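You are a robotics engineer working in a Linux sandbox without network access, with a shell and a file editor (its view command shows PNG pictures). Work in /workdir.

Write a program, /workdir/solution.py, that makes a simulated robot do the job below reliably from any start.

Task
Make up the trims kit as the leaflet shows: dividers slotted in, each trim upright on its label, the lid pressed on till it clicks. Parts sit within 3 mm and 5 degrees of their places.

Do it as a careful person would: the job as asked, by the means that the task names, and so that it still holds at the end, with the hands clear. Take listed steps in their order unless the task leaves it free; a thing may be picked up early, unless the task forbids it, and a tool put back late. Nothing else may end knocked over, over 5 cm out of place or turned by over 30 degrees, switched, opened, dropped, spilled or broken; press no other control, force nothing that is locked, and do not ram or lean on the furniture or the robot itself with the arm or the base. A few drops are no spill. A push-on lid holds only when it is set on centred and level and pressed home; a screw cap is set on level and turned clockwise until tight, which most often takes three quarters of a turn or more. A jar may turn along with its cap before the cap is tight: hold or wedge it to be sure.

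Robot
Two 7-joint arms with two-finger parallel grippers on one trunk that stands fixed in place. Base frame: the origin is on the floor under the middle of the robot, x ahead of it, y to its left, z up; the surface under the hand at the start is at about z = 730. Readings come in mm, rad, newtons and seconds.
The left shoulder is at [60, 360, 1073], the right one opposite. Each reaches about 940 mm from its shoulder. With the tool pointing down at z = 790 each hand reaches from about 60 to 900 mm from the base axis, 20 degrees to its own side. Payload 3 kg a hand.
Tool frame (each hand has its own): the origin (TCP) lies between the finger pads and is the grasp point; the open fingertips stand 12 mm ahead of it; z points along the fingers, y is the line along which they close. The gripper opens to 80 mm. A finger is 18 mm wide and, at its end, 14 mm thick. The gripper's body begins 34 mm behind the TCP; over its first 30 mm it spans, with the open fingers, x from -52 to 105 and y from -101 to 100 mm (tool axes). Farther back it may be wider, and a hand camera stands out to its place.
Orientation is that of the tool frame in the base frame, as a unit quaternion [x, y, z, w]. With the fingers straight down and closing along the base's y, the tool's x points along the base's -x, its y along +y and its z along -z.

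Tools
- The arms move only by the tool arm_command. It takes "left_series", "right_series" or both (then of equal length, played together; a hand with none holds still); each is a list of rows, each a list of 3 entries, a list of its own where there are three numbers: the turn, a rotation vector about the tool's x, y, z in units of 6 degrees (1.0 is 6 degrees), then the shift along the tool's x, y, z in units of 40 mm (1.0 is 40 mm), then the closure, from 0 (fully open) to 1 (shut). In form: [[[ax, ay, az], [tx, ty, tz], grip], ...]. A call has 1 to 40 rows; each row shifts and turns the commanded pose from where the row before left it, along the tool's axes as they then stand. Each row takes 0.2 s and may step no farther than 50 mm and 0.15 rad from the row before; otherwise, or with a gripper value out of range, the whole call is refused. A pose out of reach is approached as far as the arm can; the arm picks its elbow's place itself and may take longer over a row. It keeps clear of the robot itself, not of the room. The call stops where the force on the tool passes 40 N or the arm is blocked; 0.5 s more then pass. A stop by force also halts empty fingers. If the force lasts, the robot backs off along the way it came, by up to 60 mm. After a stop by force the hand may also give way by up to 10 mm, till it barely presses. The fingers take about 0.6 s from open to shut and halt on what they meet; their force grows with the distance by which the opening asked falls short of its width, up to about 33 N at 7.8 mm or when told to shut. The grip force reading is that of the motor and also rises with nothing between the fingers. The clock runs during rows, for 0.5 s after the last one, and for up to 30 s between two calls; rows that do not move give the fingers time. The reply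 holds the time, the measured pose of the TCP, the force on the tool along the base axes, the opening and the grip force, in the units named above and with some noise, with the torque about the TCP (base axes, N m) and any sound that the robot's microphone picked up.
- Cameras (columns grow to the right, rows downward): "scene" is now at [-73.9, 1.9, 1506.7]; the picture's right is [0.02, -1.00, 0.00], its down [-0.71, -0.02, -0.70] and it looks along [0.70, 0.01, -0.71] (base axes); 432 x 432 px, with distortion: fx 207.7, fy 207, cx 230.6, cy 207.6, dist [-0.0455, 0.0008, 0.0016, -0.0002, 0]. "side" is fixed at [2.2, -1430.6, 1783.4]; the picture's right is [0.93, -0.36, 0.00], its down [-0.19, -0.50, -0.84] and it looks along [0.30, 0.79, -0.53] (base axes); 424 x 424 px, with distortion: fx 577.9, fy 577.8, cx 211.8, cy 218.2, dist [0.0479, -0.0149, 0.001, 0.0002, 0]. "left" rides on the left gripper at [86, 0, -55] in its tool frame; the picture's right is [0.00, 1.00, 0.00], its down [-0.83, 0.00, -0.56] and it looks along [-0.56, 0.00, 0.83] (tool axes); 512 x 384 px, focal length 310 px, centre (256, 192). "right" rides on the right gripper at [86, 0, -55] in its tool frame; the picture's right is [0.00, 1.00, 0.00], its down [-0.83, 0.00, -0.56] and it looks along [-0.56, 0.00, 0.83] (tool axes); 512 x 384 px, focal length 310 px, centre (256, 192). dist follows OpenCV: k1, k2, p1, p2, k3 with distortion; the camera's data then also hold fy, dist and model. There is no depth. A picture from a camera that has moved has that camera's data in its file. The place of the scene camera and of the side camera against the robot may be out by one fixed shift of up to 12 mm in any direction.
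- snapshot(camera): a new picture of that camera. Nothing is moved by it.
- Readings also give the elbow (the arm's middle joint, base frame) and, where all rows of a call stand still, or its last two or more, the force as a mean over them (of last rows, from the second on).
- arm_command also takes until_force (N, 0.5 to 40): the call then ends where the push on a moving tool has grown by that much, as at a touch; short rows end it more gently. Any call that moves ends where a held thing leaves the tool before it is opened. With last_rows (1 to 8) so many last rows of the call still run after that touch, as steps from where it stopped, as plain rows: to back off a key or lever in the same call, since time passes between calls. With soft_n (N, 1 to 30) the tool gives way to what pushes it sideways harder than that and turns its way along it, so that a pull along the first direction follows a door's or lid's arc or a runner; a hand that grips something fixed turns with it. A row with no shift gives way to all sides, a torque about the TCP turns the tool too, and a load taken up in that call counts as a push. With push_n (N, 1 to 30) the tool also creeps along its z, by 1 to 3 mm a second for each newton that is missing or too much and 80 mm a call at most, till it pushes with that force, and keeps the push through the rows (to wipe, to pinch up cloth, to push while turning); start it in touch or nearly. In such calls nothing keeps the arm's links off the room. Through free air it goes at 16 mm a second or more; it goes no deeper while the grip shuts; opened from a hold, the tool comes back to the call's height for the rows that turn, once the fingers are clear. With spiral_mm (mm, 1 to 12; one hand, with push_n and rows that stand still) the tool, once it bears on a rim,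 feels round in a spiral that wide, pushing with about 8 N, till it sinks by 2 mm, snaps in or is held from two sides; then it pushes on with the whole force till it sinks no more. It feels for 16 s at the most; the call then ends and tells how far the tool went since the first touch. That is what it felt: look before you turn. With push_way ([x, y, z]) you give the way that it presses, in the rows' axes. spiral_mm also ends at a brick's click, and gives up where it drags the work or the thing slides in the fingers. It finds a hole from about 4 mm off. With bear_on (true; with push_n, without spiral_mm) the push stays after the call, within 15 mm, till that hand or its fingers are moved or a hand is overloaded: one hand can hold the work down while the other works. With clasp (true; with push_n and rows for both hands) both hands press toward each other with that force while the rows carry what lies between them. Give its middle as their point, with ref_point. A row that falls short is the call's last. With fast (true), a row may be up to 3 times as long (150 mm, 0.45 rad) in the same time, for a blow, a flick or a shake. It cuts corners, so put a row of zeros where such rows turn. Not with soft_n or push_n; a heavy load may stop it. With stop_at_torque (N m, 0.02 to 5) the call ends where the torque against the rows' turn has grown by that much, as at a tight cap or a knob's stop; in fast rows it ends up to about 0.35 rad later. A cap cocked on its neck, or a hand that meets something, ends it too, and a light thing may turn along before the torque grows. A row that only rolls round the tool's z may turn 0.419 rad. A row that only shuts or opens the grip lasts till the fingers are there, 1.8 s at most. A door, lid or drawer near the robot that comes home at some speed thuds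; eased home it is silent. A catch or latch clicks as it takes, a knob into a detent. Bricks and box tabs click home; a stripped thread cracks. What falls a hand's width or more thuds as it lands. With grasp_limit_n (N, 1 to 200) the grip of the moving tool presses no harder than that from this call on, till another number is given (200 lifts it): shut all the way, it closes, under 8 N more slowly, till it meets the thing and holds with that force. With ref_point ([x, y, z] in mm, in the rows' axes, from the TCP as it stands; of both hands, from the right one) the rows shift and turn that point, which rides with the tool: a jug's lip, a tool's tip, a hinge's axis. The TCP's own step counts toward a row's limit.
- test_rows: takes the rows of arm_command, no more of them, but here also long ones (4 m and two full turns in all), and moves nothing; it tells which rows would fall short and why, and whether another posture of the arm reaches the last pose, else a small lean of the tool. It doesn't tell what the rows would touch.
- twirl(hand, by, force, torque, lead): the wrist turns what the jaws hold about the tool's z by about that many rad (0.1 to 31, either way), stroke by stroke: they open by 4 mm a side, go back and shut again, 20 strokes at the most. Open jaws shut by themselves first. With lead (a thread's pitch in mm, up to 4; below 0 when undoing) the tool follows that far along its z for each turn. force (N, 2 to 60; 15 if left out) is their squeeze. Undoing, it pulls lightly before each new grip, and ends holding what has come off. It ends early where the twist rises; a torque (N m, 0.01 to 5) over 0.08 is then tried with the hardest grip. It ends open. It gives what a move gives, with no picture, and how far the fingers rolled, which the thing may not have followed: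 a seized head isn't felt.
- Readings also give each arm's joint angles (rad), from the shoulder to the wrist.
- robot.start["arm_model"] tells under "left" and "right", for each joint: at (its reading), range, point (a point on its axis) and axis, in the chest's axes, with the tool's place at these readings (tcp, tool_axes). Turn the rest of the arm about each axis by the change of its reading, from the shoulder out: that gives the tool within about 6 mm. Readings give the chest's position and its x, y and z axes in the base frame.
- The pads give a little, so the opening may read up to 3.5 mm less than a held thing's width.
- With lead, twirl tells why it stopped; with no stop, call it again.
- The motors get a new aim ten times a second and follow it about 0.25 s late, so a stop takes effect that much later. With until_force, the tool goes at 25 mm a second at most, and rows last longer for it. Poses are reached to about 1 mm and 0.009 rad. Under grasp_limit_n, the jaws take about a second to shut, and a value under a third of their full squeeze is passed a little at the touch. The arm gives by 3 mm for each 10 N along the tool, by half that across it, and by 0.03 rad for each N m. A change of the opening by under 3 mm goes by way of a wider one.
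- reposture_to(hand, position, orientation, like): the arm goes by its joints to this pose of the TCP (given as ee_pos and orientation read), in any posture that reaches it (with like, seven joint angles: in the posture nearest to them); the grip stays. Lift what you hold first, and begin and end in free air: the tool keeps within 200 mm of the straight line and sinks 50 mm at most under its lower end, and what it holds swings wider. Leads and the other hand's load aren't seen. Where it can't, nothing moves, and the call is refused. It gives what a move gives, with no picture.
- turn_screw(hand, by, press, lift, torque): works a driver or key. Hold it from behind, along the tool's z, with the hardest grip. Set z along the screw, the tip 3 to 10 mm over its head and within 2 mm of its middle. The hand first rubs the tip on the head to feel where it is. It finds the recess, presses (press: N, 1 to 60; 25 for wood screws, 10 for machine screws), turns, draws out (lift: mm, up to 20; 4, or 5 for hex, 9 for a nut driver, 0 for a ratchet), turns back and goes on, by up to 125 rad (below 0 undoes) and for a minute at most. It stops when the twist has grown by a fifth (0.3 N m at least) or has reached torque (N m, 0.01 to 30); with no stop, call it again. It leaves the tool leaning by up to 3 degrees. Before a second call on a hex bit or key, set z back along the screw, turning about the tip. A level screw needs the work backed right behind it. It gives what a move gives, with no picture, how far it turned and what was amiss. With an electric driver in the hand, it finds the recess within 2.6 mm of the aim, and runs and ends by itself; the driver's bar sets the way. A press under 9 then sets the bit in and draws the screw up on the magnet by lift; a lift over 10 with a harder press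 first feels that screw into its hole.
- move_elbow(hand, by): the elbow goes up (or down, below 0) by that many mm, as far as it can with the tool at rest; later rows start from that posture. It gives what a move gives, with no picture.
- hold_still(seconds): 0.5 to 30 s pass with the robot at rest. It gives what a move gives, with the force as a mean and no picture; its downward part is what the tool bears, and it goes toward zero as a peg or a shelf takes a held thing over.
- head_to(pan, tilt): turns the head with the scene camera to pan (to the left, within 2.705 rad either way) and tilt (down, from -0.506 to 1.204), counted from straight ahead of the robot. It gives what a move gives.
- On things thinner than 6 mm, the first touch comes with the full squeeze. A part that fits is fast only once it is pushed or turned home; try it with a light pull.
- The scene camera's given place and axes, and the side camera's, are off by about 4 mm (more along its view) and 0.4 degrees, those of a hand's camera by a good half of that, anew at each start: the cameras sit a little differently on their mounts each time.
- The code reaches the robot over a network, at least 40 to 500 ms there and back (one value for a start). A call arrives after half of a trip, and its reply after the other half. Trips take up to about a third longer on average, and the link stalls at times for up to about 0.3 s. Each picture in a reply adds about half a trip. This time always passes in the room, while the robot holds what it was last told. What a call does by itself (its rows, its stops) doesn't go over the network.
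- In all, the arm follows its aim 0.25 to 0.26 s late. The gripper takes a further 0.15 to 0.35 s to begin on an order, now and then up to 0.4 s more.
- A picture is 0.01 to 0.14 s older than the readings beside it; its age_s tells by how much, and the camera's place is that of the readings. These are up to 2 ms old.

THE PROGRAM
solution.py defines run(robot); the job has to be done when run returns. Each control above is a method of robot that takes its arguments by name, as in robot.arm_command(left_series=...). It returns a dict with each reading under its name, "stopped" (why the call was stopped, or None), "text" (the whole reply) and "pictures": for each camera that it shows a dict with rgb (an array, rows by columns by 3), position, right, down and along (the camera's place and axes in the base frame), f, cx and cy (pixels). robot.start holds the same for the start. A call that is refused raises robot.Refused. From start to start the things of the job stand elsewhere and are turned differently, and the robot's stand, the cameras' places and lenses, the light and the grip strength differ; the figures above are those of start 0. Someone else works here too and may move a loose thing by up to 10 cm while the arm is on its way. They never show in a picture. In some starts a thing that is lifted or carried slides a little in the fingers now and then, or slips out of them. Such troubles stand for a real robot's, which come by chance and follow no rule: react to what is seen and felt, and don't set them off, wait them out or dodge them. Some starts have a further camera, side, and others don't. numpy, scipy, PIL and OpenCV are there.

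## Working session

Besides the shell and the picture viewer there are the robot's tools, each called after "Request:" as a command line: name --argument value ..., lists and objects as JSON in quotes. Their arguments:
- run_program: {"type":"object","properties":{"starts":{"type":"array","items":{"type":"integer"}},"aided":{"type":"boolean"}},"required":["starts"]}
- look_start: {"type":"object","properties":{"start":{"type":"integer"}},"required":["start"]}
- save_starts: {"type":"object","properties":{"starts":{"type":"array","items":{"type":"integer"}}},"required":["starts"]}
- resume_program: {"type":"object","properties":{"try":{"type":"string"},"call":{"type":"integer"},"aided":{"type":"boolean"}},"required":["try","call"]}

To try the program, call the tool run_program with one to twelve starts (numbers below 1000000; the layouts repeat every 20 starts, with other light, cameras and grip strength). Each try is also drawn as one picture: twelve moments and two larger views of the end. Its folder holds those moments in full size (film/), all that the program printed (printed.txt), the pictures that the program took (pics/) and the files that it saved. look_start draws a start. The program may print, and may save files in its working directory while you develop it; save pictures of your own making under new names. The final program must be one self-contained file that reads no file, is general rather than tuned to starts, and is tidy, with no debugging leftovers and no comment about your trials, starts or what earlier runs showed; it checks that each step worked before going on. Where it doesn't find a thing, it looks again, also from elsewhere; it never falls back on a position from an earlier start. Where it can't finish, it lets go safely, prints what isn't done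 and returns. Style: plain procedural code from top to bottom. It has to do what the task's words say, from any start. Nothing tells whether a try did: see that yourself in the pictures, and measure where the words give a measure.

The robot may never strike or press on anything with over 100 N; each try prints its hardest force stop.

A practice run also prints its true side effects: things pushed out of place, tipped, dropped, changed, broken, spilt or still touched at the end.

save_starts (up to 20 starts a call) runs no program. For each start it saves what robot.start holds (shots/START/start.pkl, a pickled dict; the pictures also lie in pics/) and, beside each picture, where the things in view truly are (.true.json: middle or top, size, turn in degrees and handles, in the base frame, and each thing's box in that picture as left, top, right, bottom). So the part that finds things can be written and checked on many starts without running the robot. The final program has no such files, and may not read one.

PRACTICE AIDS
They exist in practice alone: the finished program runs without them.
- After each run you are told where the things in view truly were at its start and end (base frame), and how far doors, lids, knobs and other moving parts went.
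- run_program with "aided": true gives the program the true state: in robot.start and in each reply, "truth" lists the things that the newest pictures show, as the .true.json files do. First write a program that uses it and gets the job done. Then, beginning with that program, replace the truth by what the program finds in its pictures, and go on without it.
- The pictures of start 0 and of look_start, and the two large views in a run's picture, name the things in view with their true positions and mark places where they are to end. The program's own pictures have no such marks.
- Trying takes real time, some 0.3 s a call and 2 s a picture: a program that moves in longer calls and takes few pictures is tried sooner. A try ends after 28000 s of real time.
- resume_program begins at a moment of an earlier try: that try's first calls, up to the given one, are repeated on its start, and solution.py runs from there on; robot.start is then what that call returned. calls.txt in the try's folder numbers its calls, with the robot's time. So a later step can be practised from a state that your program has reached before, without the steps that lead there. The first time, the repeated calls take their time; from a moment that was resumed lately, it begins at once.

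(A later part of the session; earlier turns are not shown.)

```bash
    fit = max((polish(views, trim.in_cell, (middle, np.eye(3)), (loose, loose, 0, 0, 0, 0)) for loose in (1.5, 6)),
              key=lambda one: one.merit)
    return fit.p - middle if fit.edges > 0.3 and fit.tones > 0.15 else None


def centre_on_label(job, trim):
    """Check the trim from above and, while it is off the middle of its label, slide it with a fingertip."""
    hand = job.busy if job.busy in hands_for_cell(job, trim) else hands_for_cell(job, trim)[0]
    for attempt in range(5):
        above = np.linalg.norm(tool(job, hand)[0] - cell_of(job, trim, RIM + 45)) < 30 and not attempt % 2 or attempt % 2
        views = [look(job, hand)] if above else look_at(job, hand, cell_of(job, trim, DIVIDER_TOP), 170, 90 * (attempt - 2) / 2)
        off = off_label(job, trim, views) if recognise(job, job.case, views) else None
        if off is not None and np.linalg.norm(off) < 1.7:
            return True
        if off is not None:
            fingertips_onto(job, hand, cell_of(job, trim, CASE_FLOOR + 2 * trim.half[2]) + off, 2)
            p, R = tool(job, hand)
            play(job, {hand: [(p, R)] * 3 + line(hand, (p, R), (p - off, R), 0.6) + [(p - off, R)] * 2}, push_n=2.5)
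            shift(job, hand, (RIM + 45 - p[2]) * Z, 8.0)
    return False


def place_trim(job, trim):
    """One move with the trim: into its cell if it can go straight there, else to a better place."""
    if not trim.home:
        if not job.load:
            draw_case_near(job)
            pick_up(job, trim, trim_grasps)
        if not (job.load.plan.direct and lower_into_cell(job, trim)):
            set_down(job, trim)
            return False
    if not centre_on_label(job, trim):
        job.faults.append(f"the {trim.name} does not stand squarely on its label")
    return True


# ---------------------------------------------------------------- the lid

def lid_grasps(job, lid):
    """Across the handle, leaning no more than the reach calls for."""
    options = []
    for half_turn in (0, 180):
        for pitch in range(-28, 29, 4):
            for roll in range(-18, 19, 3):
                R = lid.R @ turned(Z, half_turn) @ DOWN @ turned(Y, pitch) @ turned(X, roll)
                rise = 11.5 + 9 * abs(np.sin(np.radians(pitch))) + 28 * abs(np.sin(np.radians(roll)))
                options.append(option(lid.p + rise * lid.R[:, 2], R, 32.0, 2 * abs(pitch) + 5 * abs(roll)))
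    return options


def press_lid_on(job, lid):
    if not job.load:
        draw_case_near(job)
        pick_up(job, lid, lid_grasps)
    hand = job.load.hand
    for turn, x, y in ((0, 0, 0), (0, 0, 0), (0.6, 0, 0), (-0.6, 0, 0), (0, 1.5, 0), (0, -1.5, 0), (0, 0, 1.5), (0, 0, -1.5)):
        p, R = hover_over_case(job, lambda: poses_to_set(job, x, y, RIM - 6 + lid.half[2], turn))
        steer(job, hand, p + 9 * Z, R)
        shift(job, hand, -14 * Z, 2.0, until_force=6)
        if tool(job, hand)[0][2] > p[2] + 2.2:
            continue
        for force in (28, 34):
            shift(job, hand, -16 * Z, 2.0, until_force=force)
            if any(word in job.reply["text"] for word in ("snap", "click")):
                let_go(job, 40)
                lid.home = True
                return True
    raise Mishap("the lid does not click on")


# ---------------------------------------------------------------- the whole job

def new_job(robot):
    job = SimpleNamespace(robot=robot, reply=robot.start, grip=dict.fromkeys(HANDS, 0.0), load=None, busy=None, wood={},
                          mount={hand: np.zeros(6) for hand in HANDS}, survey=[], faults=[])
    job.case = new_thing("case", (125, 69, 26), case_shape([]), [(0, 26)], supports=(TABLE,), seeds=2000)
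    job.leaflet, job.lid = leaflet_thing(), lid_thing()
    job.dividers = [divider_thing("long divider", 121, SLOTS, (0, 0))] + [divider_thing("short divider", 65, (), (x, 90)) for x in SLOTS]
    job.trims = [trim_thing(name, make, colour, (column, row)) for name, make, colour, column, row in KIT]
    small = sorted(job.trims + [trim_thing(*spare, None) for spare in SPARES], key=lambda trim: -np.hypot(*TONES[trim.colour][2:]))
    job.things = [job.case, job.leaflet, job.lid, *job.dividers, board_thing(), board_thing(), *small]
    return job


def persist(job, step, thing):
    """Repeat a step until it says that it is done; False after too many mishaps, with the hand empty."""
    mishaps = 0
    for _ in range(12):
        try:
            if step(job, thing):
                return True
        except Mishap as mishap:
            print(f"{mishap}; trying again")
            mishaps += 1
            if mishaps == 5:
                break
    if job.load:
        put_back(job)
    return False


def run(robot):
    job = new_job(robot)
    try:
        take_stock(job)
        if all(persist(job, slot_divider, divider) for divider in job.dividers):
            if all([persist(job, place_trim, trim) for trim in job.trims]):
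                persist(job, press_lid_on, job.lid)
    except (Mishap, robot.Refused) as mishap:
        print(f"Stopping: {mishap}")
    try:
        if job.load:
            put_back(job)
        if job.busy:
            park(job, job.busy)
    except (Mishap, robot.Refused) as mishap:
        print(f"The hand could not be taken clear: {mishap}")
    job.faults += [f"the {thing.name} is not in place" for thing in job.dividers + job.trims + [job.lid] if not thing.home]
    print("Not done: " + "; ".join(job.faults) if job.faults else "The kit is made up and the lid has clicked on.")
EOF
python3 - <<'EOF'
s=open('/workdir/src/2_vision.py').read()
s=s.replace('''X, Y, Z = np.eye(3)
CHANCE = np.random.default_rng(0)
''','''
# ---------------------------------------------------------------- matching models to pictures
''')
a=s.index('def develop'); b=s.index('    clear = np.ones')
s=s[:a]+'''def develop(view, wood, blockers):
    """Add the maps that matching needs; `blockers` are the corner sets of convex things that hide the scene."""
    rgb = view.rgb
'''+s[b:]
s=s.replace('''        worth = merit(*match(''','''        worth = -0.002 * ((mean + steps) ** 2).sum(axis=1) + merit(*match(''')
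open('/workdir/src/2_vision.py','w').write(s)
s=open('/workdir/src/3_models.py').read()
s=s.replace('''

BOARD = TABLE + 8''','''

# ---------------------------------------------------------------- the things of the job

BOARD = TABLE + 8''',1)
s=s.replace("seeds=6000, home=False, two_ended=False)","seeds=6000, two_ended=False,\n                 lost=False, home=False)")
s=s.replace("def trim_thing(name, make, colour):","def trim_thing(name, make, colour, cell):")
s=s.replace("10 if full and make != \"spool\" else 3","10 if full and make != \"spool\" else 2")
s=s.replace('''    return new_thing(name, (radius, radius, top), model(edges, spots, turned=True), rests, seeds=2500, two_ended=two_ended)
''','''    in_cell = model([mark for mark in edges if mark[0][2] > top - 12], [spot for spot in spots if spot[0][2] > top - 12], True)
    hull = np.concatenate([(radius + 2) * spokes(12) + end * (top + 2) * Z for end in (1, -1)])
    return new_thing(name, (radius, radius, top), model(edges, spots, True), rests, seeds=2500, two_ended=two_ended,
                     colour=colour, cell=cell, in_cell=in_cell, width=2 * radius, opaque=[hull])
''')
a=s.index('def case_shape'); b=s.index('def divider_thing')
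c=s[a:b].replace("def case_shape(dividers):","def case_shape(slots):").replace("with that many dividers in","with dividers in these slots").replace("16 if dividers else 8","16 if slots else 8")
c=c[:c.index("    lines = [")]+'''    for x, yaw in slots:
        along, across = (118 * X, Y) if yaw == 0 else (62 * Y, X)
        ends = [np.array([x, 0, 20]) + side * along for side in (1, -1)]
        edges += [mark for side in (1.6, -1.6) for mark in edge(ends[0] + side * across, ends[1] + side * across, pitch=9)]
        spots += [(mark[0], Z, "cream") for mark in edge(*ends, pitch=20)]
    return model(edges, spots)


'''
s=s[:a]+c+s[b:]
s=s.replace("def divider_thing(name, half_length, notches):","def divider_thing(name, half_length, notches, slot):")
s=s.replace("[(0, 20)], supports=(BOARD,), seeds=20000)","[(0, 20)], supports=(BOARD,), seeds=12000,\n                     slot=slot, width=3, opaque=[block(-half_length - 2, min(half_length, 60), -3, 3, -21, 21)])")
s=s.replace('''[(0, 14)], seeds=8000)''','''[(0, 14)], seeds=4000, width=16,
                     opaque=[block(-32, 32, -9, 9, -3, 15)])''')
s=s.replace('''    heading = fit.R[:, 2] if tilt % 180 else fit.R[:, 0]
''','''    heading = fit.R[:, 2] if tilt else fit.R[:, 0]
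''')
open('/workdir/src/3_models.py','w').write(s)
EOF
cat > src/z_dev.py <<'EOF'


# ================= development hooks
import pickle, time, os
np.set_printoptions(suppress=True, precision=1, linewidth=200)
_D = SimpleNamespace(n=0, job=None, truth={}, depth=0, f=open('log.txt', 'w', buffering=1))
def _log(*a): print('%5.0f' % (_D.job.reply['t'] if _D.job else 0), ' ' * _D.depth, *a, file=_D.f)
def _true(name, p):
    key = {'case': 'trims case', 'lid': 'trims case lid', 'board': 'trims kit parts board'}.get(name, name)
    c = [t for t in _D.truth.get('now', []) if (key == t['name'] or (name != 'case' and key in t['name']))]
    if not c or p is None: return ''
    t = min(c, key=lambda t: np.linalg.norm(p - t['centre']))
    return 'ERR %s tilt %s yaw %s' % (p - t['centre'], t['tilt'], t['yaw'])
def _wrap(name, after=None, before=None):
    fn = globals()[name]
    def w(*a, **k):
        if before: before(*a, **k)
        _D.depth += bool(before)
        try: r = fn(*a, **k)
        finally: _D.depth -= bool(before)
        if after: after(r, *a, **k)
        return r
    globals()[name] = w
def _yaw(R): return np.degrees(np.arctan2(R[1, 0], R[0, 0]))
def _newjob(job, robot):
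    _D.job = job
    class Spy:
        start = robot.start; Refused = robot.Refused
        def __getattr__(self, n):
            def call(**k):
                r = getattr(robot, n)(**k)
                if n == 'snapshot': _D.truth['now'] = r.get('truth') or []; _D.truth.setdefault('all', []).extend(_D.truth['now'])
                if n == 'test_rows' and 'fall short' in r['text']: _log('TEST', r['text'][:200])
                if n == 'arm_command':
                    x = [l for l in r['text'].split('\n') if not l.startswith(('left_', 'right_', 'chest', 'head', 't:')) and 'joints allow' not in l and 'by as much as was asked' not in l]
                    if x: _log('REPLY', x)
                    if r['stopped']: h = 'left' if 'left_series' in k else 'right'; _log('stop', h, r[h + '_ee_pos'], r[h + '_force'], 'gap', r[h + '_finger_gap'])
                return r
            return call
    job.robot = Spy()
_wrap('new_job', _newjob)
def _photo(v, job, hand):
    _D.n += 1; v.n = _D.n
    L = job.load
    pickle.dump(dict(jpg=cv2.imencode('.png', v.rgb)[1], hand=hand, focal=v.focal, tool=v.tool, gap=v.gap, truth=_D.truth['now'], mount=job.mount, wood=dict(job.wood),
        load=L and (L.hand, L.thing.name, L.p, L.R), things=[(t.name, t.p, t.R, t.home) for t in job.things]), open('v%03d.pkl' % _D.n, 'wb'))
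_wrap('photograph', _photo)
_F = {}
def _conv(r, job, views, thing, fit): _F.setdefault(id(thing), []).append('e%.2f t%.2f s%.2f%s' % (fit.edges, fit.tones, fit.share, '' if r else ' x'))
_wrap('convincing', _conv)
def _rec(r, job, thing, views):
    if len(views) > 1: _D.truth['now'] = _D.truth['all'][:400]
    _log('see', thing.name, [v.n for v in views][:2], r, thing.p, '' if thing.p is None else 'tilt %.0f yaw %.1f' % (tilt_of(thing.R), _yaw(thing.R)), _F.pop(id(thing), []), _true(thing.name, thing.p))
_wrap('recognise', _rec)
_wrap('calibrate', lambda r, job: _log('mount', {h: np.round(m, 2).tolist() for h, m in job.mount.items()}, job.case.p))
_wrap('best_plan', lambda r, job, o, *a, **k: _log('plan', len(o), r and (r.hand, r.p, 'lean %.0f gap %.0f cost %.0f' % (tilt_of(-r.R), r.gap, r.cost), getattr(r, 'direct', ''))))
def _pitch(R): return np.degrees(np.arctan2(-R[0, 2], -R[2, 2]))
_wrap('pick_up', lambda r, job, t, g: _log('held', t.name, gap_of(job, r.hand), job.load.p, 'pitch %.1f' % _pitch(job.load.R)))
_wrap('feel_load', lambda r, job, v: _log('inhand', v.n, job.load.p, 'pitch %.1f' % _pitch(job.load.R), 'gap', v.gap, _true(job.load.thing.name, v.tool[0] + v.tool[1] @ job.load.p)))
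_wrap('let_go', None, lambda job, gap: _log('let go', tool(job, job.load.hand)[0], 'gap %.1f -> %.1f' % (gap_of(job, job.load.hand), gap)))
_wrap('off_label', lambda r, job, t, views: _log('off', t.name, [v.n for v in views], r, _true(t.name, cell_of(job, t, CASE_FLOOR + t.half[2]) + (0 if r is None else r))))
_wrap('fingertips_onto', lambda r, job, hand, top, f: _log('fingertips', top, '%.1f' % r))
for _n in ('slot_divider', 'place_trim', 'press_lid_on', 'find_again', 'set_down', 'put_back'):
    _wrap(_n, None, (lambda n: lambda job, *a: _log(n.upper(), *[getattr(x, 'name', x) for x in a], 'cpu %.0f' % time.process_time()))(_n))
_print = print
def print(*a, **k):
    if 'file' not in k: _log('PRINT', *a)
    _print(*a, **k)
EOF
cat > build.sh <<'EOF'
#!/bin/sh
cd /workdir
if [ "$1" = final ]; then cat src/[1-9]_*.py > solution.py; else cat src/[1-9]_*.py src/z_dev.py > solution.py; fi
python3 -m py_compile solution.py && wc -l solution.py
EOF
chmod +x build.sh; ./build.sh; cd /tmp && python3 -c "
exec(open('/workdir/solution.py').read())
j=new_job(SimpleNamespace(start={},Refused=Exception)); print([t.name for t in j.things], len(hand_points(40)))"; python3 -m pyflakes /workdir/solution.py 2>&1 | head
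```

```text
1302 solution.py
python3.13: No module named pyflakesTraceback (most recent call last):
  File "<string>", line 3, in <module>
    j=new_job(SimpleNamespace(start={},Refused=Exception)); print([t.name for t in j.things], len(hand_points(40)))
                                                            ~~~~~^^^^^^^^^^^^^^^^^^^^^^^^^^^^^^^^^^^^^^^^^^^^^^^^^^
  File "<string>", line 1301, in print
  File "<string>", line 1241, in _log
KeyError: 't'
```

```bash
cd /workdir && ls && cat build.sh && wc -l src/* && cat src/1_motion.py src/2_vision.py
```

```text
__pycache__
build.sh
dev
mont.py
pics
runs
shots
solution.py
src
start0
tools_list.py
v
#!/bin/sh
cd /workdir
if [ "$1" = final ]; then cat src/[1-9]_*.py > solution.py; else cat src/[1-9]_*.py src/z_dev.py > solution.py; fi
python3 -m py_compile solution.py && wc -l solution.py
  155 src/1_motion.py
  146 src/2_vision.py
  224 src/3_models.py
  221 src/4_room.py
  153 src/5_handling.py
  335 src/6_job.py
   68 src/z_dev.py
 1302 total
"""Make up the trims kit: slot the dividers in, stand each trim on its label and press the lid on."""
from types import SimpleNamespace

import cv2
import numpy as np
from scipy.optimize import least_squares
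from scipy.spatial.transform import Rotation

# Lengths are in mm. A pose is a place and a 3 x 3 rotation, in the base frame unless said otherwise.
X, Y, Z = np.eye(3)
CHANCE = np.random.default_rng(0)
TABLE = 730.0
HANDS = ("left", "right")
SIDE = {"left": 1, "right": -1}
TIP = 12.5
DOWN = np.diag([-1.0, 1.0, -1.0])
CAMERA_PLACE = np.array([86.0, 0.0, -55.0])
CAMERA_AXES = np.array([[0, 1, 0], [-0.8262, 0, -0.5634], [-0.5634, 0, 0.8262]])


class Mishap(Exception):
    """A step went wrong; it may be tried again."""


# ---------------------------------------------------------------- moving the arms

def rotation(vector):
    return Rotation.from_rotvec(vector).as_matrix()


def rotvec(R):
    return Rotation.from_matrix(R).as_rotvec()


def turned(axis, degrees):
    return rotation(np.multiply.outer(np.radians(degrees), axis))


def degrees_between(R, other):
    return np.degrees(np.arccos(np.clip(((R * other).sum(axis=(-2, -1)) - 1) / 2, -1, 1)))


def attitude(yaw, lean=(0.0, 0.0)):
    """The tool pointing down, turned about the vertical and then leant about a level axis; in radians."""
    return rotation([lean[0], lean[1], 0]) @ rotation(yaw * Z) @ DOWN


def yaw_and_lean(R):
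    up = -R[..., 2]
    lean = np.cross(Z, up) / np.sinc(np.arccos(up[..., 2:].clip(-1, 1)) / np.pi)
    flat = rotation(-lean) @ R @ DOWN
    return np.arctan2(flat[..., 1, 0], flat[..., 0, 0]), lean[..., :2]


def shoulder(hand):
    return np.array([60.0, 360.0 * SIDE[hand], 1073.0])


def easy_yaw(hand, p):
    """The yaw that leaves the wrist in the middle of its travel."""
    out = p - shoulder(hand)
    return np.arctan2(out[..., 1], out[..., 0]) - SIDE[hand] * np.pi / 4


def twist(hand, p, R):
    return (yaw_and_lean(R)[0] - easy_yaw(hand, p) + np.pi) % (2 * np.pi) - np.pi


def within_reach(hand, p, R, spare=0.0):
    back = shoulder(hand) - p + 207 * R[..., 2]
    along = (back * R[..., 2]).sum(axis=-1)
    stretch = np.hypot(np.sqrt((back ** 2).sum(axis=-1) - along ** 2) - 88, along)
    return (stretch < 706 - spare) & (stretch > 240) & (np.abs(twist(hand, p, R)) < np.radians(146))


def tool(job, hand):
    return np.array(job.reply[hand + "_ee_pos"], float), Rotation.from_quat(job.reply[hand + "_orientation"]).as_matrix()


def gap_of(job, hand):
    return job.reply[hand + "_finger_gap"]


def line(hand, start, goal, step=35.0, turn=0.135):
    """Poses along a straight line, easing in and out, that turn the wrist the way that it has room to go."""
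    (yaw0, lean0), (yaw1, lean1) = ((easy_yaw(hand, p) + twist(hand, p, R), yaw_and_lean(R)[1]) for p, R in (start, goal))
    shift = goal[0] - start[0]
    count = int(max(np.linalg.norm(shift) / step, np.hypot(yaw1 - yaw0, 1.1 * np.linalg.norm(lean1 - lean0)) / turn)) + 1
    shares = np.r_[0.4, np.ones(count), 0.5, 0.15] if count > 2 else np.ones(count)
    return [(start[0] + s * shift, attitude(yaw0 + s * (yaw1 - yaw0), lean0 + s * (lean1 - lean0)))
            for s in np.cumsum(shares) / shares.sum()]


def rows_for(job, hand, poses):
    return [[(np.degrees(rotvec(R0.T @ R1)) / 6).tolist(), (R0.T @ (p1 - p0) / 40).tolist(), job.grip[hand]]
            for (p0, R0), (p1, R1) in zip([tool(job, hand)] + poses, poses)]


def play(job, paths, **options):
    """Run each hand along its poses. False if a touch that was asked for ended the move."""
    series = {hand: rows_for(job, hand, poses) for hand, poses in paths.items()}
    count = max(len(rows) for rows in series.values())
    for hand, rows in series.items():
        rows += [[[0, 0, 0], [0, 0, 0], job.grip[hand]]] * (count - len(rows))
    for first in range(0, count, 40):
        job.reply = job.robot.arm_command(**{hand + "_series": rows[first:first + 40] for hand, rows in series.items()}, **options)
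        check_load(job)
        if job.reply["stopped"] and "until_force" in options:
            return False
        if job.reply["stopped"]:
            raise Mishap(job.reply["stopped"])
    return True


def check_load(job):
    """Notice when the fingers have lost what they held; it is then looked for below the hand."""
    load = job.load
    if load and gap_of(job, load.hand) < 0.5 * load.thing.width:
        job.load = None
        load.thing.p = np.r_[tool(job, load.hand)[0][:2], TABLE + load.thing.half[2]]
        load.thing.lost = True
        raise Mishap(f"the {load.thing.name} slipped out of the fingers")


def glide(job, hand, p, R, step=25.0, **options):
    return play(job, {hand: line(hand, tool(job, hand), (p, R), step)}, **options)


def shift(job, hand, by, step=20.0, **options):
    p, R = tool(job, hand)
    return glide(job, hand, p + by, R, step, **options)


def steer(job, hand, p, R, **options):
    """Go to a near pose and take out what the arm is then still off by."""
    for _ in range(4):
        here = tool(job, hand)
        if np.linalg.norm(p - here[0]) < 0.45 and degrees_between(R, here[1]) < 0.25:
            break
        if not glide(job, hand, p, R, 5.0 if options else 15.0, **options):
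            return False
    return True


def set_gap(job, hand, gap):
    grip = float(np.clip(1 - gap / 80, 0, 1))
    if grip != job.grip[hand]:
        job.grip[hand] = grip
        play(job, {hand: [tool(job, hand)]})


def arm_can(job, hand, poses):
    """Ask the robot whether the hand can go through these poses from where it is."""
    path = [step for a, b in zip([tool(job, hand)] + poses, poses) for step in line(hand, a, b, 400.0, 1.2)]
    return "fall short" not in job.robot.test_rows(**{hand + "_series": rows_for(job, hand, path)})["text"]


# ---------------------------------------------------------------- matching models to pictures

# Tones in log units: brightness against the picture, how far that may stray, red over green, blue over yellow.
TONES = {
    "wood": (0.0, 0.8, 0.14, -0.31), "board": (0.1, 0.8, 0.17, -0.43), "cream": (0.5, 0.5, 0.05, -0.2),
    "white": (0.5, 0.55, 0.015, -0.05), "grey": (0.1, 0.7, 0.005, -0.01), "case": (-0.1, 0.8, -0.05, 0.1),
    "black": (-0.75, 0.5, 0.005, -0.01), "green": (-0.2, 0.7, -0.75, -0.15), "blue": (-0.2, 0.7, -0.17, 0.78),
    "red": (-0.2, 0.7, 1.1, -0.42), "pink": (0.2, 0.7, 0.58, -0.05), "purple": (-0.1, 0.7, 0.33, 0.46),
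    "orange": (0.0, 0.7, 0.64, -0.86), "yellow": (0.1, 0.8, 0.18, -1.14),
}
# An upright face is darker than a level one and takes colour from the table.
SIDE_SHADE = np.float32([-0.58, 0.045, -0.1])


def edge(start, end, faces=(Z, Z), pitch=6.0):
    """Marks along a straight edge: place, direction and the normals of the two faces that meet there."""
    start, end = np.array(start, float), np.array(end, float)
    length = np.linalg.norm(end - start)
    count = max(2, round(length / pitch))
    return [(start + (i + 0.5) / count * (end - start), (end - start) / length, *faces) for i in range(count)]


def outline(x0, x1, y0, y1, z, top=Z, pitch=6.0):
    """The four edges of a level rectangle, seen from the side of `top` or from outside."""
    return (edge((x0, y0, z), (x1, y0, z), (top, -Y), pitch) + edge((x0, y1, z), (x1, y1, z), (top, Y), pitch)
            + edge((x0, y0, z), (x0, y1, z), (top, -X), pitch) + edge((x1, y0, z), (x1, y1, z), (top, X), pitch))


def spokes(count, start=0.0, end=360.0):
    angles = np.radians(start + (np.arange(count) + 0.5) / count * (end - start))
    return np.c_[np.cos(angles), np.sin(angles), 0 * angles]


def ring(radius, z, top, count=24, side=True):
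    return [(radius * d + z * Z, np.cross(Z, d), top, d if side else top) for d in spokes(count)]


def model(edges, spots, turned=False):
    """Edge marks, and spots of (place, normal, tone); a turned part always shows the camera its +x side."""
    place, way, face_a, face_b = (np.array(column, np.float32) for column in zip(*edges))
    tones = np.array([TONES[spot[2]] for spot in spots], np.float32)
    spot_place, spot_face = (np.array([spot[i] for spot in spots], np.float32) for i in (0, 1))
    return SimpleNamespace(count=len(place), points=np.r_[place, spot_place, place + way], tones=tones, turned=turned,
                           keenness=np.r_[np.full(len(place), 20), np.full(len(spots), 2.5)],
                           faces=(np.r_[face_a, spot_face], np.r_[face_b, spot_face]))


def tones_of(rgb):
    r, g, b = cv2.split(np.log(cv2.GaussianBlur(rgb.astype(np.float32), (0, 0), 0.8) + 6))
    return np.dstack([(r + g + b) / 3, r - g, b - (r + g) / 2])


def edge_field(rgb):
    """At each pixel, how clearly an edge runs there, as a vector at twice the angle of the edge's normal."""
    smooth = cv2.GaussianBlur(rgb.astype(np.float32), (0, 0), 0.7)
    smooth /= cv2.GaussianBlur(smooth.mean(axis=2), (0, 0), 7)[..., None] + 25
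    gx, gy = (cv2.Scharr(smooth, cv2.CV_32F, *order) / 32 for order in ((1, 0), (0, 1)))
    mix = np.array([[0.58, 0.58, 0.58], [1.4, -1.4, 0.0], [-0.8, -0.8, 1.6]], np.float32)
    gx, gy = cv2.transform(gx, mix), cv2.transform(gy, mix)
    energy = cv2.GaussianBlur((gx * gx + gy * gy).sum(axis=2), (0, 0), 2.2) + 0.022 ** 2
    return np.dstack([(gx * gx - gy * gy).sum(axis=2), (2 * gx * gy).sum(axis=2)]) / (2 * energy[..., None])


def pixels(view, points):
    local = (points - view.eye) @ view.axes.T
    return view.centre + view.focal * local[..., :2] / np.maximum(local[..., 2:], 1.0)


def develop(view, wood, blockers):
    """Add the maps that matching needs; `blockers` are the corner sets of convex things that hide the scene."""
    rgb = view.rgb
    clear = np.ones(rgb.shape[:2], np.float32)
    for corners in blockers:
        cv2.fillConvexPoly(clear, cv2.convexHull(pixels(view, corners).clip(-9999, 9999).astype(np.int32)), 0)
    tones = tones_of(rgb)
    tones -= np.float32([np.percentile(tones[..., 0], 60), *(wood - TONES["wood"][2:])])
    field = edge_field(rgb) * clear[..., None]
    view.tones = np.dstack([tones, clear])
    view.edges = [np.dstack([cv2.GaussianBlur(field, (0, 0), blur) * np.hypot(1, blur), clear]) for blur in (0.4, 1.3, 2.8, 5.5)]
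    return view


def likeness(seen, tones):
    """From 0 to 1; a tone may vary more in how full it is than in its hue."""
    light, stray, a, b = np.moveaxis(np.asarray(tones, np.float32), -1, 0)
    full = np.hypot(a, b)
    paler = ((seen[..., 1] * a + seen[..., 2] * b) / full - full) / (0.09 + 0.25 * full)
    hue = (seen[..., 2] * a - seen[..., 1] * b) / (full * (0.06 + 0.12 * full))
    dimness = 1 + 1.5 * np.maximum(0, -light - 0.3)
    return 1 / (1 + 0.5 * (((seen[..., 0] - light) / stray) ** 2 + (paler ** 2 + hue ** 2) / dimness ** 2)) ** 2


def match(views, shape, places, turns, blur):
    """For each of many poses: how well the model's edges and its tones agree with the views, and how much is seen."""
    sums = np.zeros((4, len(places)))
    marks = len(shape.faces[0])
    for view in views:
        frames = turns
        eye = np.einsum("kij,ki->kj", frames, view.eye - places)
        if shape.turned:
            frames = frames @ Rotation.from_rotvec(np.outer(np.arctan2(eye[:, 1], eye[:, 0]), Z)).as_matrix()
            eye = np.c_[np.hypot(eye[:, 0], eye[:, 1]), 0 * eye[:, 2], eye[:, 2]]
        facing = np.maximum(*(eye @ face.T - (face * shape.points[:marks]).sum(axis=1) for face in shape.faces))
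        facing = (facing / np.linalg.norm(eye, axis=1)[:, None] * shape.keenness).clip(0, 1)
        local = ((view.axes @ frames).astype(np.float32).reshape(-1, 3) @ shape.points.T).reshape(len(places), 3, -1)
        local += ((places - view.eye) @ view.axes.T).astype(np.float32)[..., None]
        scale = np.float32(view.focal) / np.maximum(local[:, 2], 1)
        u, v = (local[:, i] * scale + np.float32(view.centre[i]) for i in (0, 1))
        n = shape.count
        du, dv = u[:, marks:] - u[:, :n], v[:, marks:] - v[:, :n]
        seen = cv2.remap(view.edges[blur], u[:, :n].copy(), v[:, :n].copy(), cv2.INTER_LINEAR)
        along = (seen[..., 0] * (dv * dv - du * du) - seen[..., 1] * 2 * du * dv) / (du * du + dv * dv + 1e-9)
        sums[0] += (along * facing[:, :n]).sum(axis=1)
        sums[1] += (seen[..., 2] * facing[:, :n]).sum(axis=1)
        seen = cv2.remap(view.tones, u[:, n:marks].copy(), v[:, n:marks].copy(), cv2.INTER_LINEAR)
        weight = seen[..., 3] * facing[:, n:]
        upright = 1 - (frames[:, 2] @ shape.faces[0][n:].T).clip(0, 1).astype(np.float32)
        sums[2] += (likeness(seen[..., :3] - upright[..., None] * SIDE_SHADE, shape.tones) * weight).sum(axis=1)
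        sums[3] += weight.sum(axis=1)
    return sums[0] / (sums[1] + 0.06 * shape.count), sums[2] / (sums[3] + 0.1 * (marks - shape.count)), sums[1] / shape.count


def merit(edges, tones, _=None):
    return edges + 0.6 * tones


def polish(views, shape, pose, spread, frame=np.eye(3), blurs=(2, 2, 2, 1, 1, 1, 1, 0, 0, 0, 0, 0, 0, 0), crowd=160):
    """The best pose near `pose`, by an evolving random search; `spread` is in mm and degrees along and about `frame`."""
    free = np.flatnonzero(spread)
    basis = np.diag(np.r_[spread[:3], np.radians(spread[3:])])[free] @ np.kron(np.eye(2), frame.T)
    mean, shape_of_search = np.zeros(len(free)), np.eye(len(free))
    rank = np.log(crowd // 8 + 0.5) - np.log(np.arange(1, crowd // 8 + 1))
    rank /= rank.sum()
    for blur in blurs:
        steps = CHANCE.multivariate_normal(0 * mean, shape_of_search, crowd)
        moves = (mean + steps) @ basis
        worth = -0.002 * ((mean + steps) ** 2).sum(axis=1) + merit(*match(views, shape, pose[0] + moves[:, :3], Rotation.from_rotvec(moves[:, 3:]).as_matrix() @ pose[1], blur))
        best = steps[np.argsort(-worth)[:len(rank)]]
        mean = mean + rank @ best
        shape_of_search = 0.25 * shape_of_search + 0.75 * (best.T * rank) @ best
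    move = mean @ basis
    p, R = pose[0] + move[:3], rotation(move[3:]) @ pose[1]
    edges, tones, share = (float(value[0]) for value in match(views, shape, p[None], R[None], blurs[-1]))
    return SimpleNamespace(p=p, R=R, edges=edges, tones=tones, share=share, merit=merit(edges, tones), quality=edges * tones)
```

```bash
cd /workdir && cat src/3_models.py
```

```text
# ---------------------------------------------------------------- the things of the job

BOARD = TABLE + 8
CASE_FLOOR, DIVIDER_TOP, RIM = TABLE + 6, TABLE + 46, TABLE + 52
CELL_X, CELL_Y = (-91.7, -30.5, 30.5, 91.7), 33.8
SLOTS = (-61.0, 0.0, 61.0)
# In the leaflet's order: the trim, its make, its colour, and the column and row of its label.
KIT = [("needle tube", "tube", "green", 3, 1), ("blue spool", "spool", "blue", 2, 1),
       ("red spool", "spool", "red", 1, 1), ("white spool", "spool", "white", 0, 1),
       ("press stud tin", "tin", "grey", 3, -1), ("orange button pot", "pot", "orange", 2, -1),
       ("size label roll", "roll", "yellow", 1, -1), ("elastic roll", "roll", "black", 0, -1)]
SPARES = [("pink spool", "spool", "pink"), ("purple button pot", "pot", "purple")]
# Radius, height, radius of the body, height of the cap, radius of the top face, circles drawn on that face.
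MAKES = {"spool": (14, 38, 13.3, 2, 14, (3.5,)), "tube": (12, 39, 11.2, 9.5, 11.9, ()),
         "pot": (17, 36, 16.2, 6.2, 16.9, (10.9,)), "roll": (17, 30, 17, 0, 17, (5.9, 8.1)),
         "tin": (17, 28, 16.7, 8.9, 16.1, ())}


def new_thing(name, half, shape, rests, **more):
    """`rests` lists how it can lie: the tilt about its y axis in degrees and the height of its middle."""
    facts = dict(p=None, R=None, supports=(TABLE, BOARD), yaw_range=180.0, seeds=6000, two_ended=False,
                 lost=False, home=False)
    return SimpleNamespace(name=name, half=np.array(half, float), shape=shape, rests=rests, **{**facts, **more})


def trim_thing(name, make, colour, cell):
    radius, height, body, cap, face, circles = MAKES[make]
    top = height / 2
    two_ended = make in ("spool", "roll")
    side_tone = {"tube": "white", "pot": "grey", "tin": None}.get(make, colour)
    edges, spots = [], []
    for d in spokes(2, -160, 160):
        edges += edge(body * d - (top - 2) * Z, body * d + (top - cap - 1) * Z, (X, X), 3)
    for end in (1, -1):
        full = end > 0 or two_ended
        edges += ring(face if full else body, end * top, end * Z, 28)
        edges += [mark for circle in circles if full for mark in ring(circle, end * top, end * Z, 10, False)]
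        tone = "white" if make == "spool" else colour if full else "grey"
        spots += [((max(circles, default=0) + face) / 2 * d + end * top * Z, end * Z, tone)
                  for d in spokes(10 if full and make != "spool" else 2)]
    if make in ("tube", "pot"):
        edges += [(radius * d + (top - cap) * Z, np.cross(Z, d), d, d) for d in spokes(10, -80, 80)]
        spots += [(radius * d + (top - cap / 2) * Z, d, colour) for d in spokes(6, -60, 60)]
    if side_tone:
        spots += [(body * d + z * Z, d, side_tone) for d in spokes(3, -50, 50)
                  for z in np.linspace(7 - top, top - cap - 7, 4 if two_ended else 2)]
    rests = [(0, top), (90, radius)]
    in_cell = model([mark for mark in edges if mark[0][2] > top - 12], [spot for spot in spots if spot[0][2] > top - 12], True)
    hull = np.concatenate([(radius + 2) * spokes(12) + end * (top + 2) * Z for end in (1, -1)])
    return new_thing(name, (radius, radius, top), model(edges, spots, True), rests, seeds=2500, two_ended=two_ended,
                     colour=colour, cell=cell, in_cell=in_cell, width=2 * radius, opaque=[hull])


def case_shape(slots):
    """The case as it looks with dividers in these slots."""
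    edges = outline(-125, 125, -69, 69, 26) + outline(-122.1, 122.1, -66.1, 66.1, 26)
    edges += outline(-125, 125, -69, 69, -26, -Z, 12)
    spots = [(mark[0], Z, "case") for mark in outline(-123.5, 123.5, -67.5, 67.5, 26, pitch=25)]
    for _, _, colour, column, row in KIT:
        x, y = (column - 1.5) * 61.05, row * 33.85
        edges += outline(x - 24.9, x + 24.9, y - 25.65, y + 25.65, -19.6, pitch=16 if slots else 8)
        spots += [((x + a, y + b, -19.6), Z, colour) for a in (-15, 15) for b in (-17, 0)]
    for x, yaw in slots:
        along, across = (118 * X, Y) if yaw == 0 else (62 * Y, X)
        ends = [np.array([x, 0, 20]) + side * along for side in (1, -1)]
        edges += [mark for side in (1.6, -1.6) for mark in edge(ends[0] + side * across, ends[1] + side * across, pitch=9)]
        spots += [(mark[0], Z, "cream") for mark in edge(*ends, pitch=20)]
    return model(edges, spots)


def divider_thing(name, half_length, notches, slot):
    edges = [mark for y in (1.6, -1.6) for mark in edge((4 - half_length, y, 20), (half_length - 4, y, 20))]
    for side in (1, -1):
        edges += edge((4 - half_length, side * 1.5, -19.6), (half_length - 4, side * 1.5, -19.6), (side * Y, side * Y), 12)
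        edges += edge((side * (half_length - 1), -1.2, 19.6), (side * (half_length - 1), 1.2, 19.6), pitch=0.6)
        edges += [mark for y in (1, -1) for mark in
                  edge((side * half_length, y * 1.5, -14), (side * half_length, y * 1.5, 16), (y * Y, side * X), 4)]
        edges += [mark for x in notches for mark in edge((x + side * 3.4, -1.2, 20), (x + side * 3.4, 1.2, 20), pitch=0.8)]
    spots = [(mark[0], Z, "cream") for mark in edge((3 - half_length, 0, 20), (half_length - 3, 0, 20), pitch=8)]
    return new_thing(name, (half_length, 1.5, 20), model(edges, spots), [(0, 20)], supports=(BOARD,), seeds=12000,
                     slot=slot, width=3, opaque=[block(-half_length - 2, min(half_length, 60), -3, 3, -21, 21)])


def lid_thing():
    edges = outline(-127.5, 127.5, -71.5, 71.5, -7.2, pitch=8) + outline(-127.5, 127.5, -71.5, 71.5, -14, -Z, 8)
    edges += [(p, way, -out, -out) for p, way, _, out in outline(-125.5, 125.5, -69.5, 69.5, -14, pitch=8)]
    edges += outline(-29.4, 29.4, -7.55, 7.55, 13, pitch=2.5) + outline(-30, 30, -8, 8, -1, -Z, 3)
    edges += [mark for x in (1, -1) for y in (1, -1) for mark in edge((x * 29.5, y * 7.6, 0), (x * 29.5, y * 7.6, 12), (x * X, y * Y), 4)]
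    spots = [((x, y, 14), Z, "case") for x in np.linspace(-26, 26, 7) for y in (-4, 4)]
    return new_thing("lid", (127.5, 71.5, 14), model(edges, spots), [(0, 14)], seeds=4000, width=16,
                     opaque=[block(-32, 32, -9, 9, -3, 15)])


def board_thing():
    spots = [((x, y, 4), Z, "board") for x in (-130, -45, 45, 130) for y in (-120, -40, 40, 120)]
    shape = model(outline(-145, 145, -135, 135, 4, pitch=8), spots)
    return new_thing("board", (145, 135, 4), shape, [(0, 4)], supports=(TABLE,), yaw_range=6.0, seeds=10000)


def leaflet_thing():
    corners = [(-40, -210, 150), (-40, -210, -150), (-40, 210, -150), (-40, 210, 150)]
    edges = [mark for a, b in zip(corners, corners[1:]) for mark in edge(a, b, (-X, -X), 8)]
    spots = [((-40, y, z), -X, "white") for y in np.linspace(-200, 200, 12) for z in (-142, -120, -60, 0)]
    return new_thing("leaflet", (40, 210, 150), model(edges, spots), [(28, 114)], supports=(TABLE,), yaw_range=6.0)


def depth_into(thing, points):
    """How far the points lie outside the thing, in mm; below zero inside it."""
    local = np.abs((points - thing.p) @ thing.R)
    if thing.shape.turned:
        beyond = np.stack([np.hypot(local[..., 0], local[..., 1]), local[..., 2]], axis=-1) - thing.half[1:]
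    else:
        beyond = local - thing.half
    return np.linalg.norm(beyond.clip(0), axis=-1) + beyond.max(axis=-1).clip(None, 0)


def showing(views, thing, p):
    """The views whose frame the thing at p reaches into."""
    return [view for view in views if (np.abs(pixels(view, p) - view.centre)
            < view.centre + view.focal * thing.half.max() / np.linalg.norm(p - view.eye)).all()]


def tilt_of(R):
    return np.degrees(np.arccos(np.clip(R[2, 2], -1, 1)))


def rest_on(views, thing, fit, tilt, height):
    """The fit again, with the thing held to that tilt and its middle to that height."""
    heading = fit.R[:, 2] if tilt else fit.R[:, 0]
    R = rotation(Z * np.arctan2(heading[1], heading[0])) @ rotation(Y * np.radians(tilt))
    ray = fit.p - min((view.eye for view in views), key=lambda eye: np.linalg.norm(fit.p - eye))
    turn = 0 if thing.shape.turned and tilt != 90 else 40 / thing.half.max()
    return polish(views, thing.shape, (fit.p + ray * (height - fit.p[2]) / ray[2], R), (1, 1, 0, 0, 0, turn),
                  blurs=(1, 1, 1, 0, 0, 0, 0, 0), crowd=80)


def refit(views, thing, pose, loose=3.0):
    """The thing's pose near the given one; it is taken to rest flat unless the pictures say otherwise."""
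    turn = min(8.0, 35 * loose / thing.half.max())
    if len(thing.supports) == 1:
        return polish(views, thing.shape, pose, (loose, loose, 0, 0, 0, turn), crowd=120)
    tip = turn if thing.shape.turned else 1.5
    fit = polish(views, thing.shape, pose, (loose, loose, loose, tip, tip, 0 if thing.shape.turned else turn), pose[1],
                 blurs=(2,) * 4 + (1,) * 5 + (0,) * 9)
    if fit.R[2, 2] < (0 if thing.two_ended else -0.7):
        fit.R = fit.R @ rotation(np.pi * X)
    flat = [rest_on(views, thing, fit, tilt, support + height) for tilt, height in thing.rests for support in thing.supports
            if abs(tilt_of(fit.R) - tilt) < 14 and abs(support + height - fit.p[2]) < 9]
    return max([fit] + flat, key=lambda one: one.merit + (0 if one is fit else 0.08))


def guesses(view, thing, others):
    """Poses that put some spot of the thing onto a pixel of its tone."""
    shape, tones = thing.shape, view.tones[1::2, 1::2].reshape(-1, 4)
    rows, columns = np.mgrid[1:view.tones.shape[0]:2, 1:view.tones.shape[1]:2].reshape(2, -1)
    spots = CHANCE.integers(len(shape.tones), size=len(tones))
    lit = tones[:, :3] - shape.turned * CHANCE.random((len(tones), 1), np.float32) * SIDE_SHADE
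    fitting = likeness(lit, shape.tones[spots]) * tones[:, 3] > np.maximum(0.35, likeness(tones, TONES["wood"]))
    rays = np.c_[(np.c_[columns, rows][fitting] - view.centre) / view.focal, np.ones(fitting.sum())] @ view.axes
    ground = view.eye + rays * (TABLE + 22 - view.eye[2]) / np.minimum(rays[:, 2:], -1e-3)
    wanted = (ground[:, 0] > 250) & (np.hypot(ground[:, 0], ground[:, 1]) < 1150)
    for other in others:
        wanted &= depth_into(other, ground) > (14 if other.half[2] > 22 else 2)
    if wanted.sum() < 4:
        return np.zeros((0, 3)), np.zeros((0, 3, 3))
    pick = CHANCE.choice(np.flatnonzero(wanted), min(thing.seeds, thing.seeds * wanted.sum() // 150))
    rests = thing.rests + ([thing.rests[0], (22, thing.rests[0][1])] if shape.turned else [])
    tilts, heights = np.array(rests, float)[CHANCE.integers(len(rests), size=len(pick))].T
    yaws = CHANCE.uniform(-thing.yaw_range, thing.yaw_range, len(pick))
    turns = Rotation.from_euler("yz", np.c_[tilts, yaws], degrees=True).as_matrix()
    arms = turns @ shape.points[shape.count + spots[fitting][pick], :, None]
    levels = CHANCE.choice(thing.supports, len(pick)) + heights + arms[:, 2, 0]
    return view.eye + rays[pick] * ((levels - view.eye[2]) / rays[pick, 2])[:, None] - arms[..., 0], turns


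def apart(thing, pose, other_pose):
    """Whether two poses of a thing are too far from each other to be the same find."""
    return (np.abs((other_pose[0] - pose[0]) @ pose[1]) > 0.7 * thing.half + 6).any()


def wood_share(views, p, radius):
    """How much of a circle round p looks like bare wood, in the view that shows most of it so."""
    circle = np.r_[p[:2], TABLE + 4] + radius * spokes(24)
    shares = [0.0]
    for view in views:
        u, v = pixels(view, circle).astype(np.float32).T[:, None]
        seen = cv2.remap(view.tones, u.copy(), v.copy(), cv2.INTER_LINEAR)[0]
        shares.append(((likeness(seen, TONES["wood"]) > 0.3) * seen[:, 3]).sum() / max(seen[:, 3].sum(), 12))
    return max(shares)


def plausible(views, thing, p, others):
    """Whether the thing can be at p: on the table, and not within another thing."""
    return (TABLE < p[2] < TABLE + max(height for _, height in thing.rests) + 22
            and all(depth_into(other, p) > 6 for other in others)
            and (not thing.shape.turned or wood_share(views, p, 45) > 0.25))


def search(views, thing, others, leads=10):
    """Where the thing may be in these views, away from the other things; the likeliest place first."""
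    found = []
    for view in views:
        places, turns = guesses(view, thing, others)
        for first in range(0, len(places), 2500):
            some = slice(first, first + 2500)
            edges, tones, share = match([view], thing.shape, places[some], turns[some], 2 + (thing.half[1] > 60))
            worth = (edges + 0.1) * tones * np.minimum(1, share / 0.25)
            found += [(worth[i], places[some][i], turns[some][i]) for i in np.argsort(-worth)[:150]]
    starts = []
    for _, p, R in sorted(found, key=lambda lead: -lead[0]):
        if (len(starts) < leads and sum(not apart(thing, start, (p, R)) for start in starts) < 4
                and plausible(views, thing, p, others)):
            starts.append((p, R))
    turn = min(15.0, 200 / thing.half.max())
    spread = (4, 4, 3, turn, turn, 0) if thing.shape.turned else (6, 6, 0, 0, 0, turn)
    rough = [polish(showing(views, thing, p), thing.shape, (p, R), spread, R if thing.shape.turned else np.eye(3),
                    blurs=(3, 3, 2, 2, 2, 1, 1, 1), crowd=64) for p, R in starts]
    fits = []
    for lead in sorted(rough, key=lambda one: -one.quality):
        if len(fits) < max(2, leads // 5) and all(apart(thing, (fit.p, fit.R), (lead.p, lead.R)) for fit in fits):
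            fits.append(refit(showing(views, thing, lead.p) or views, thing, (lead.p, lead.R), 2.0))
    return sorted((fit for fit in fits if plausible(views, thing, fit.p, others)), key=lambda one: -one.quality)
```

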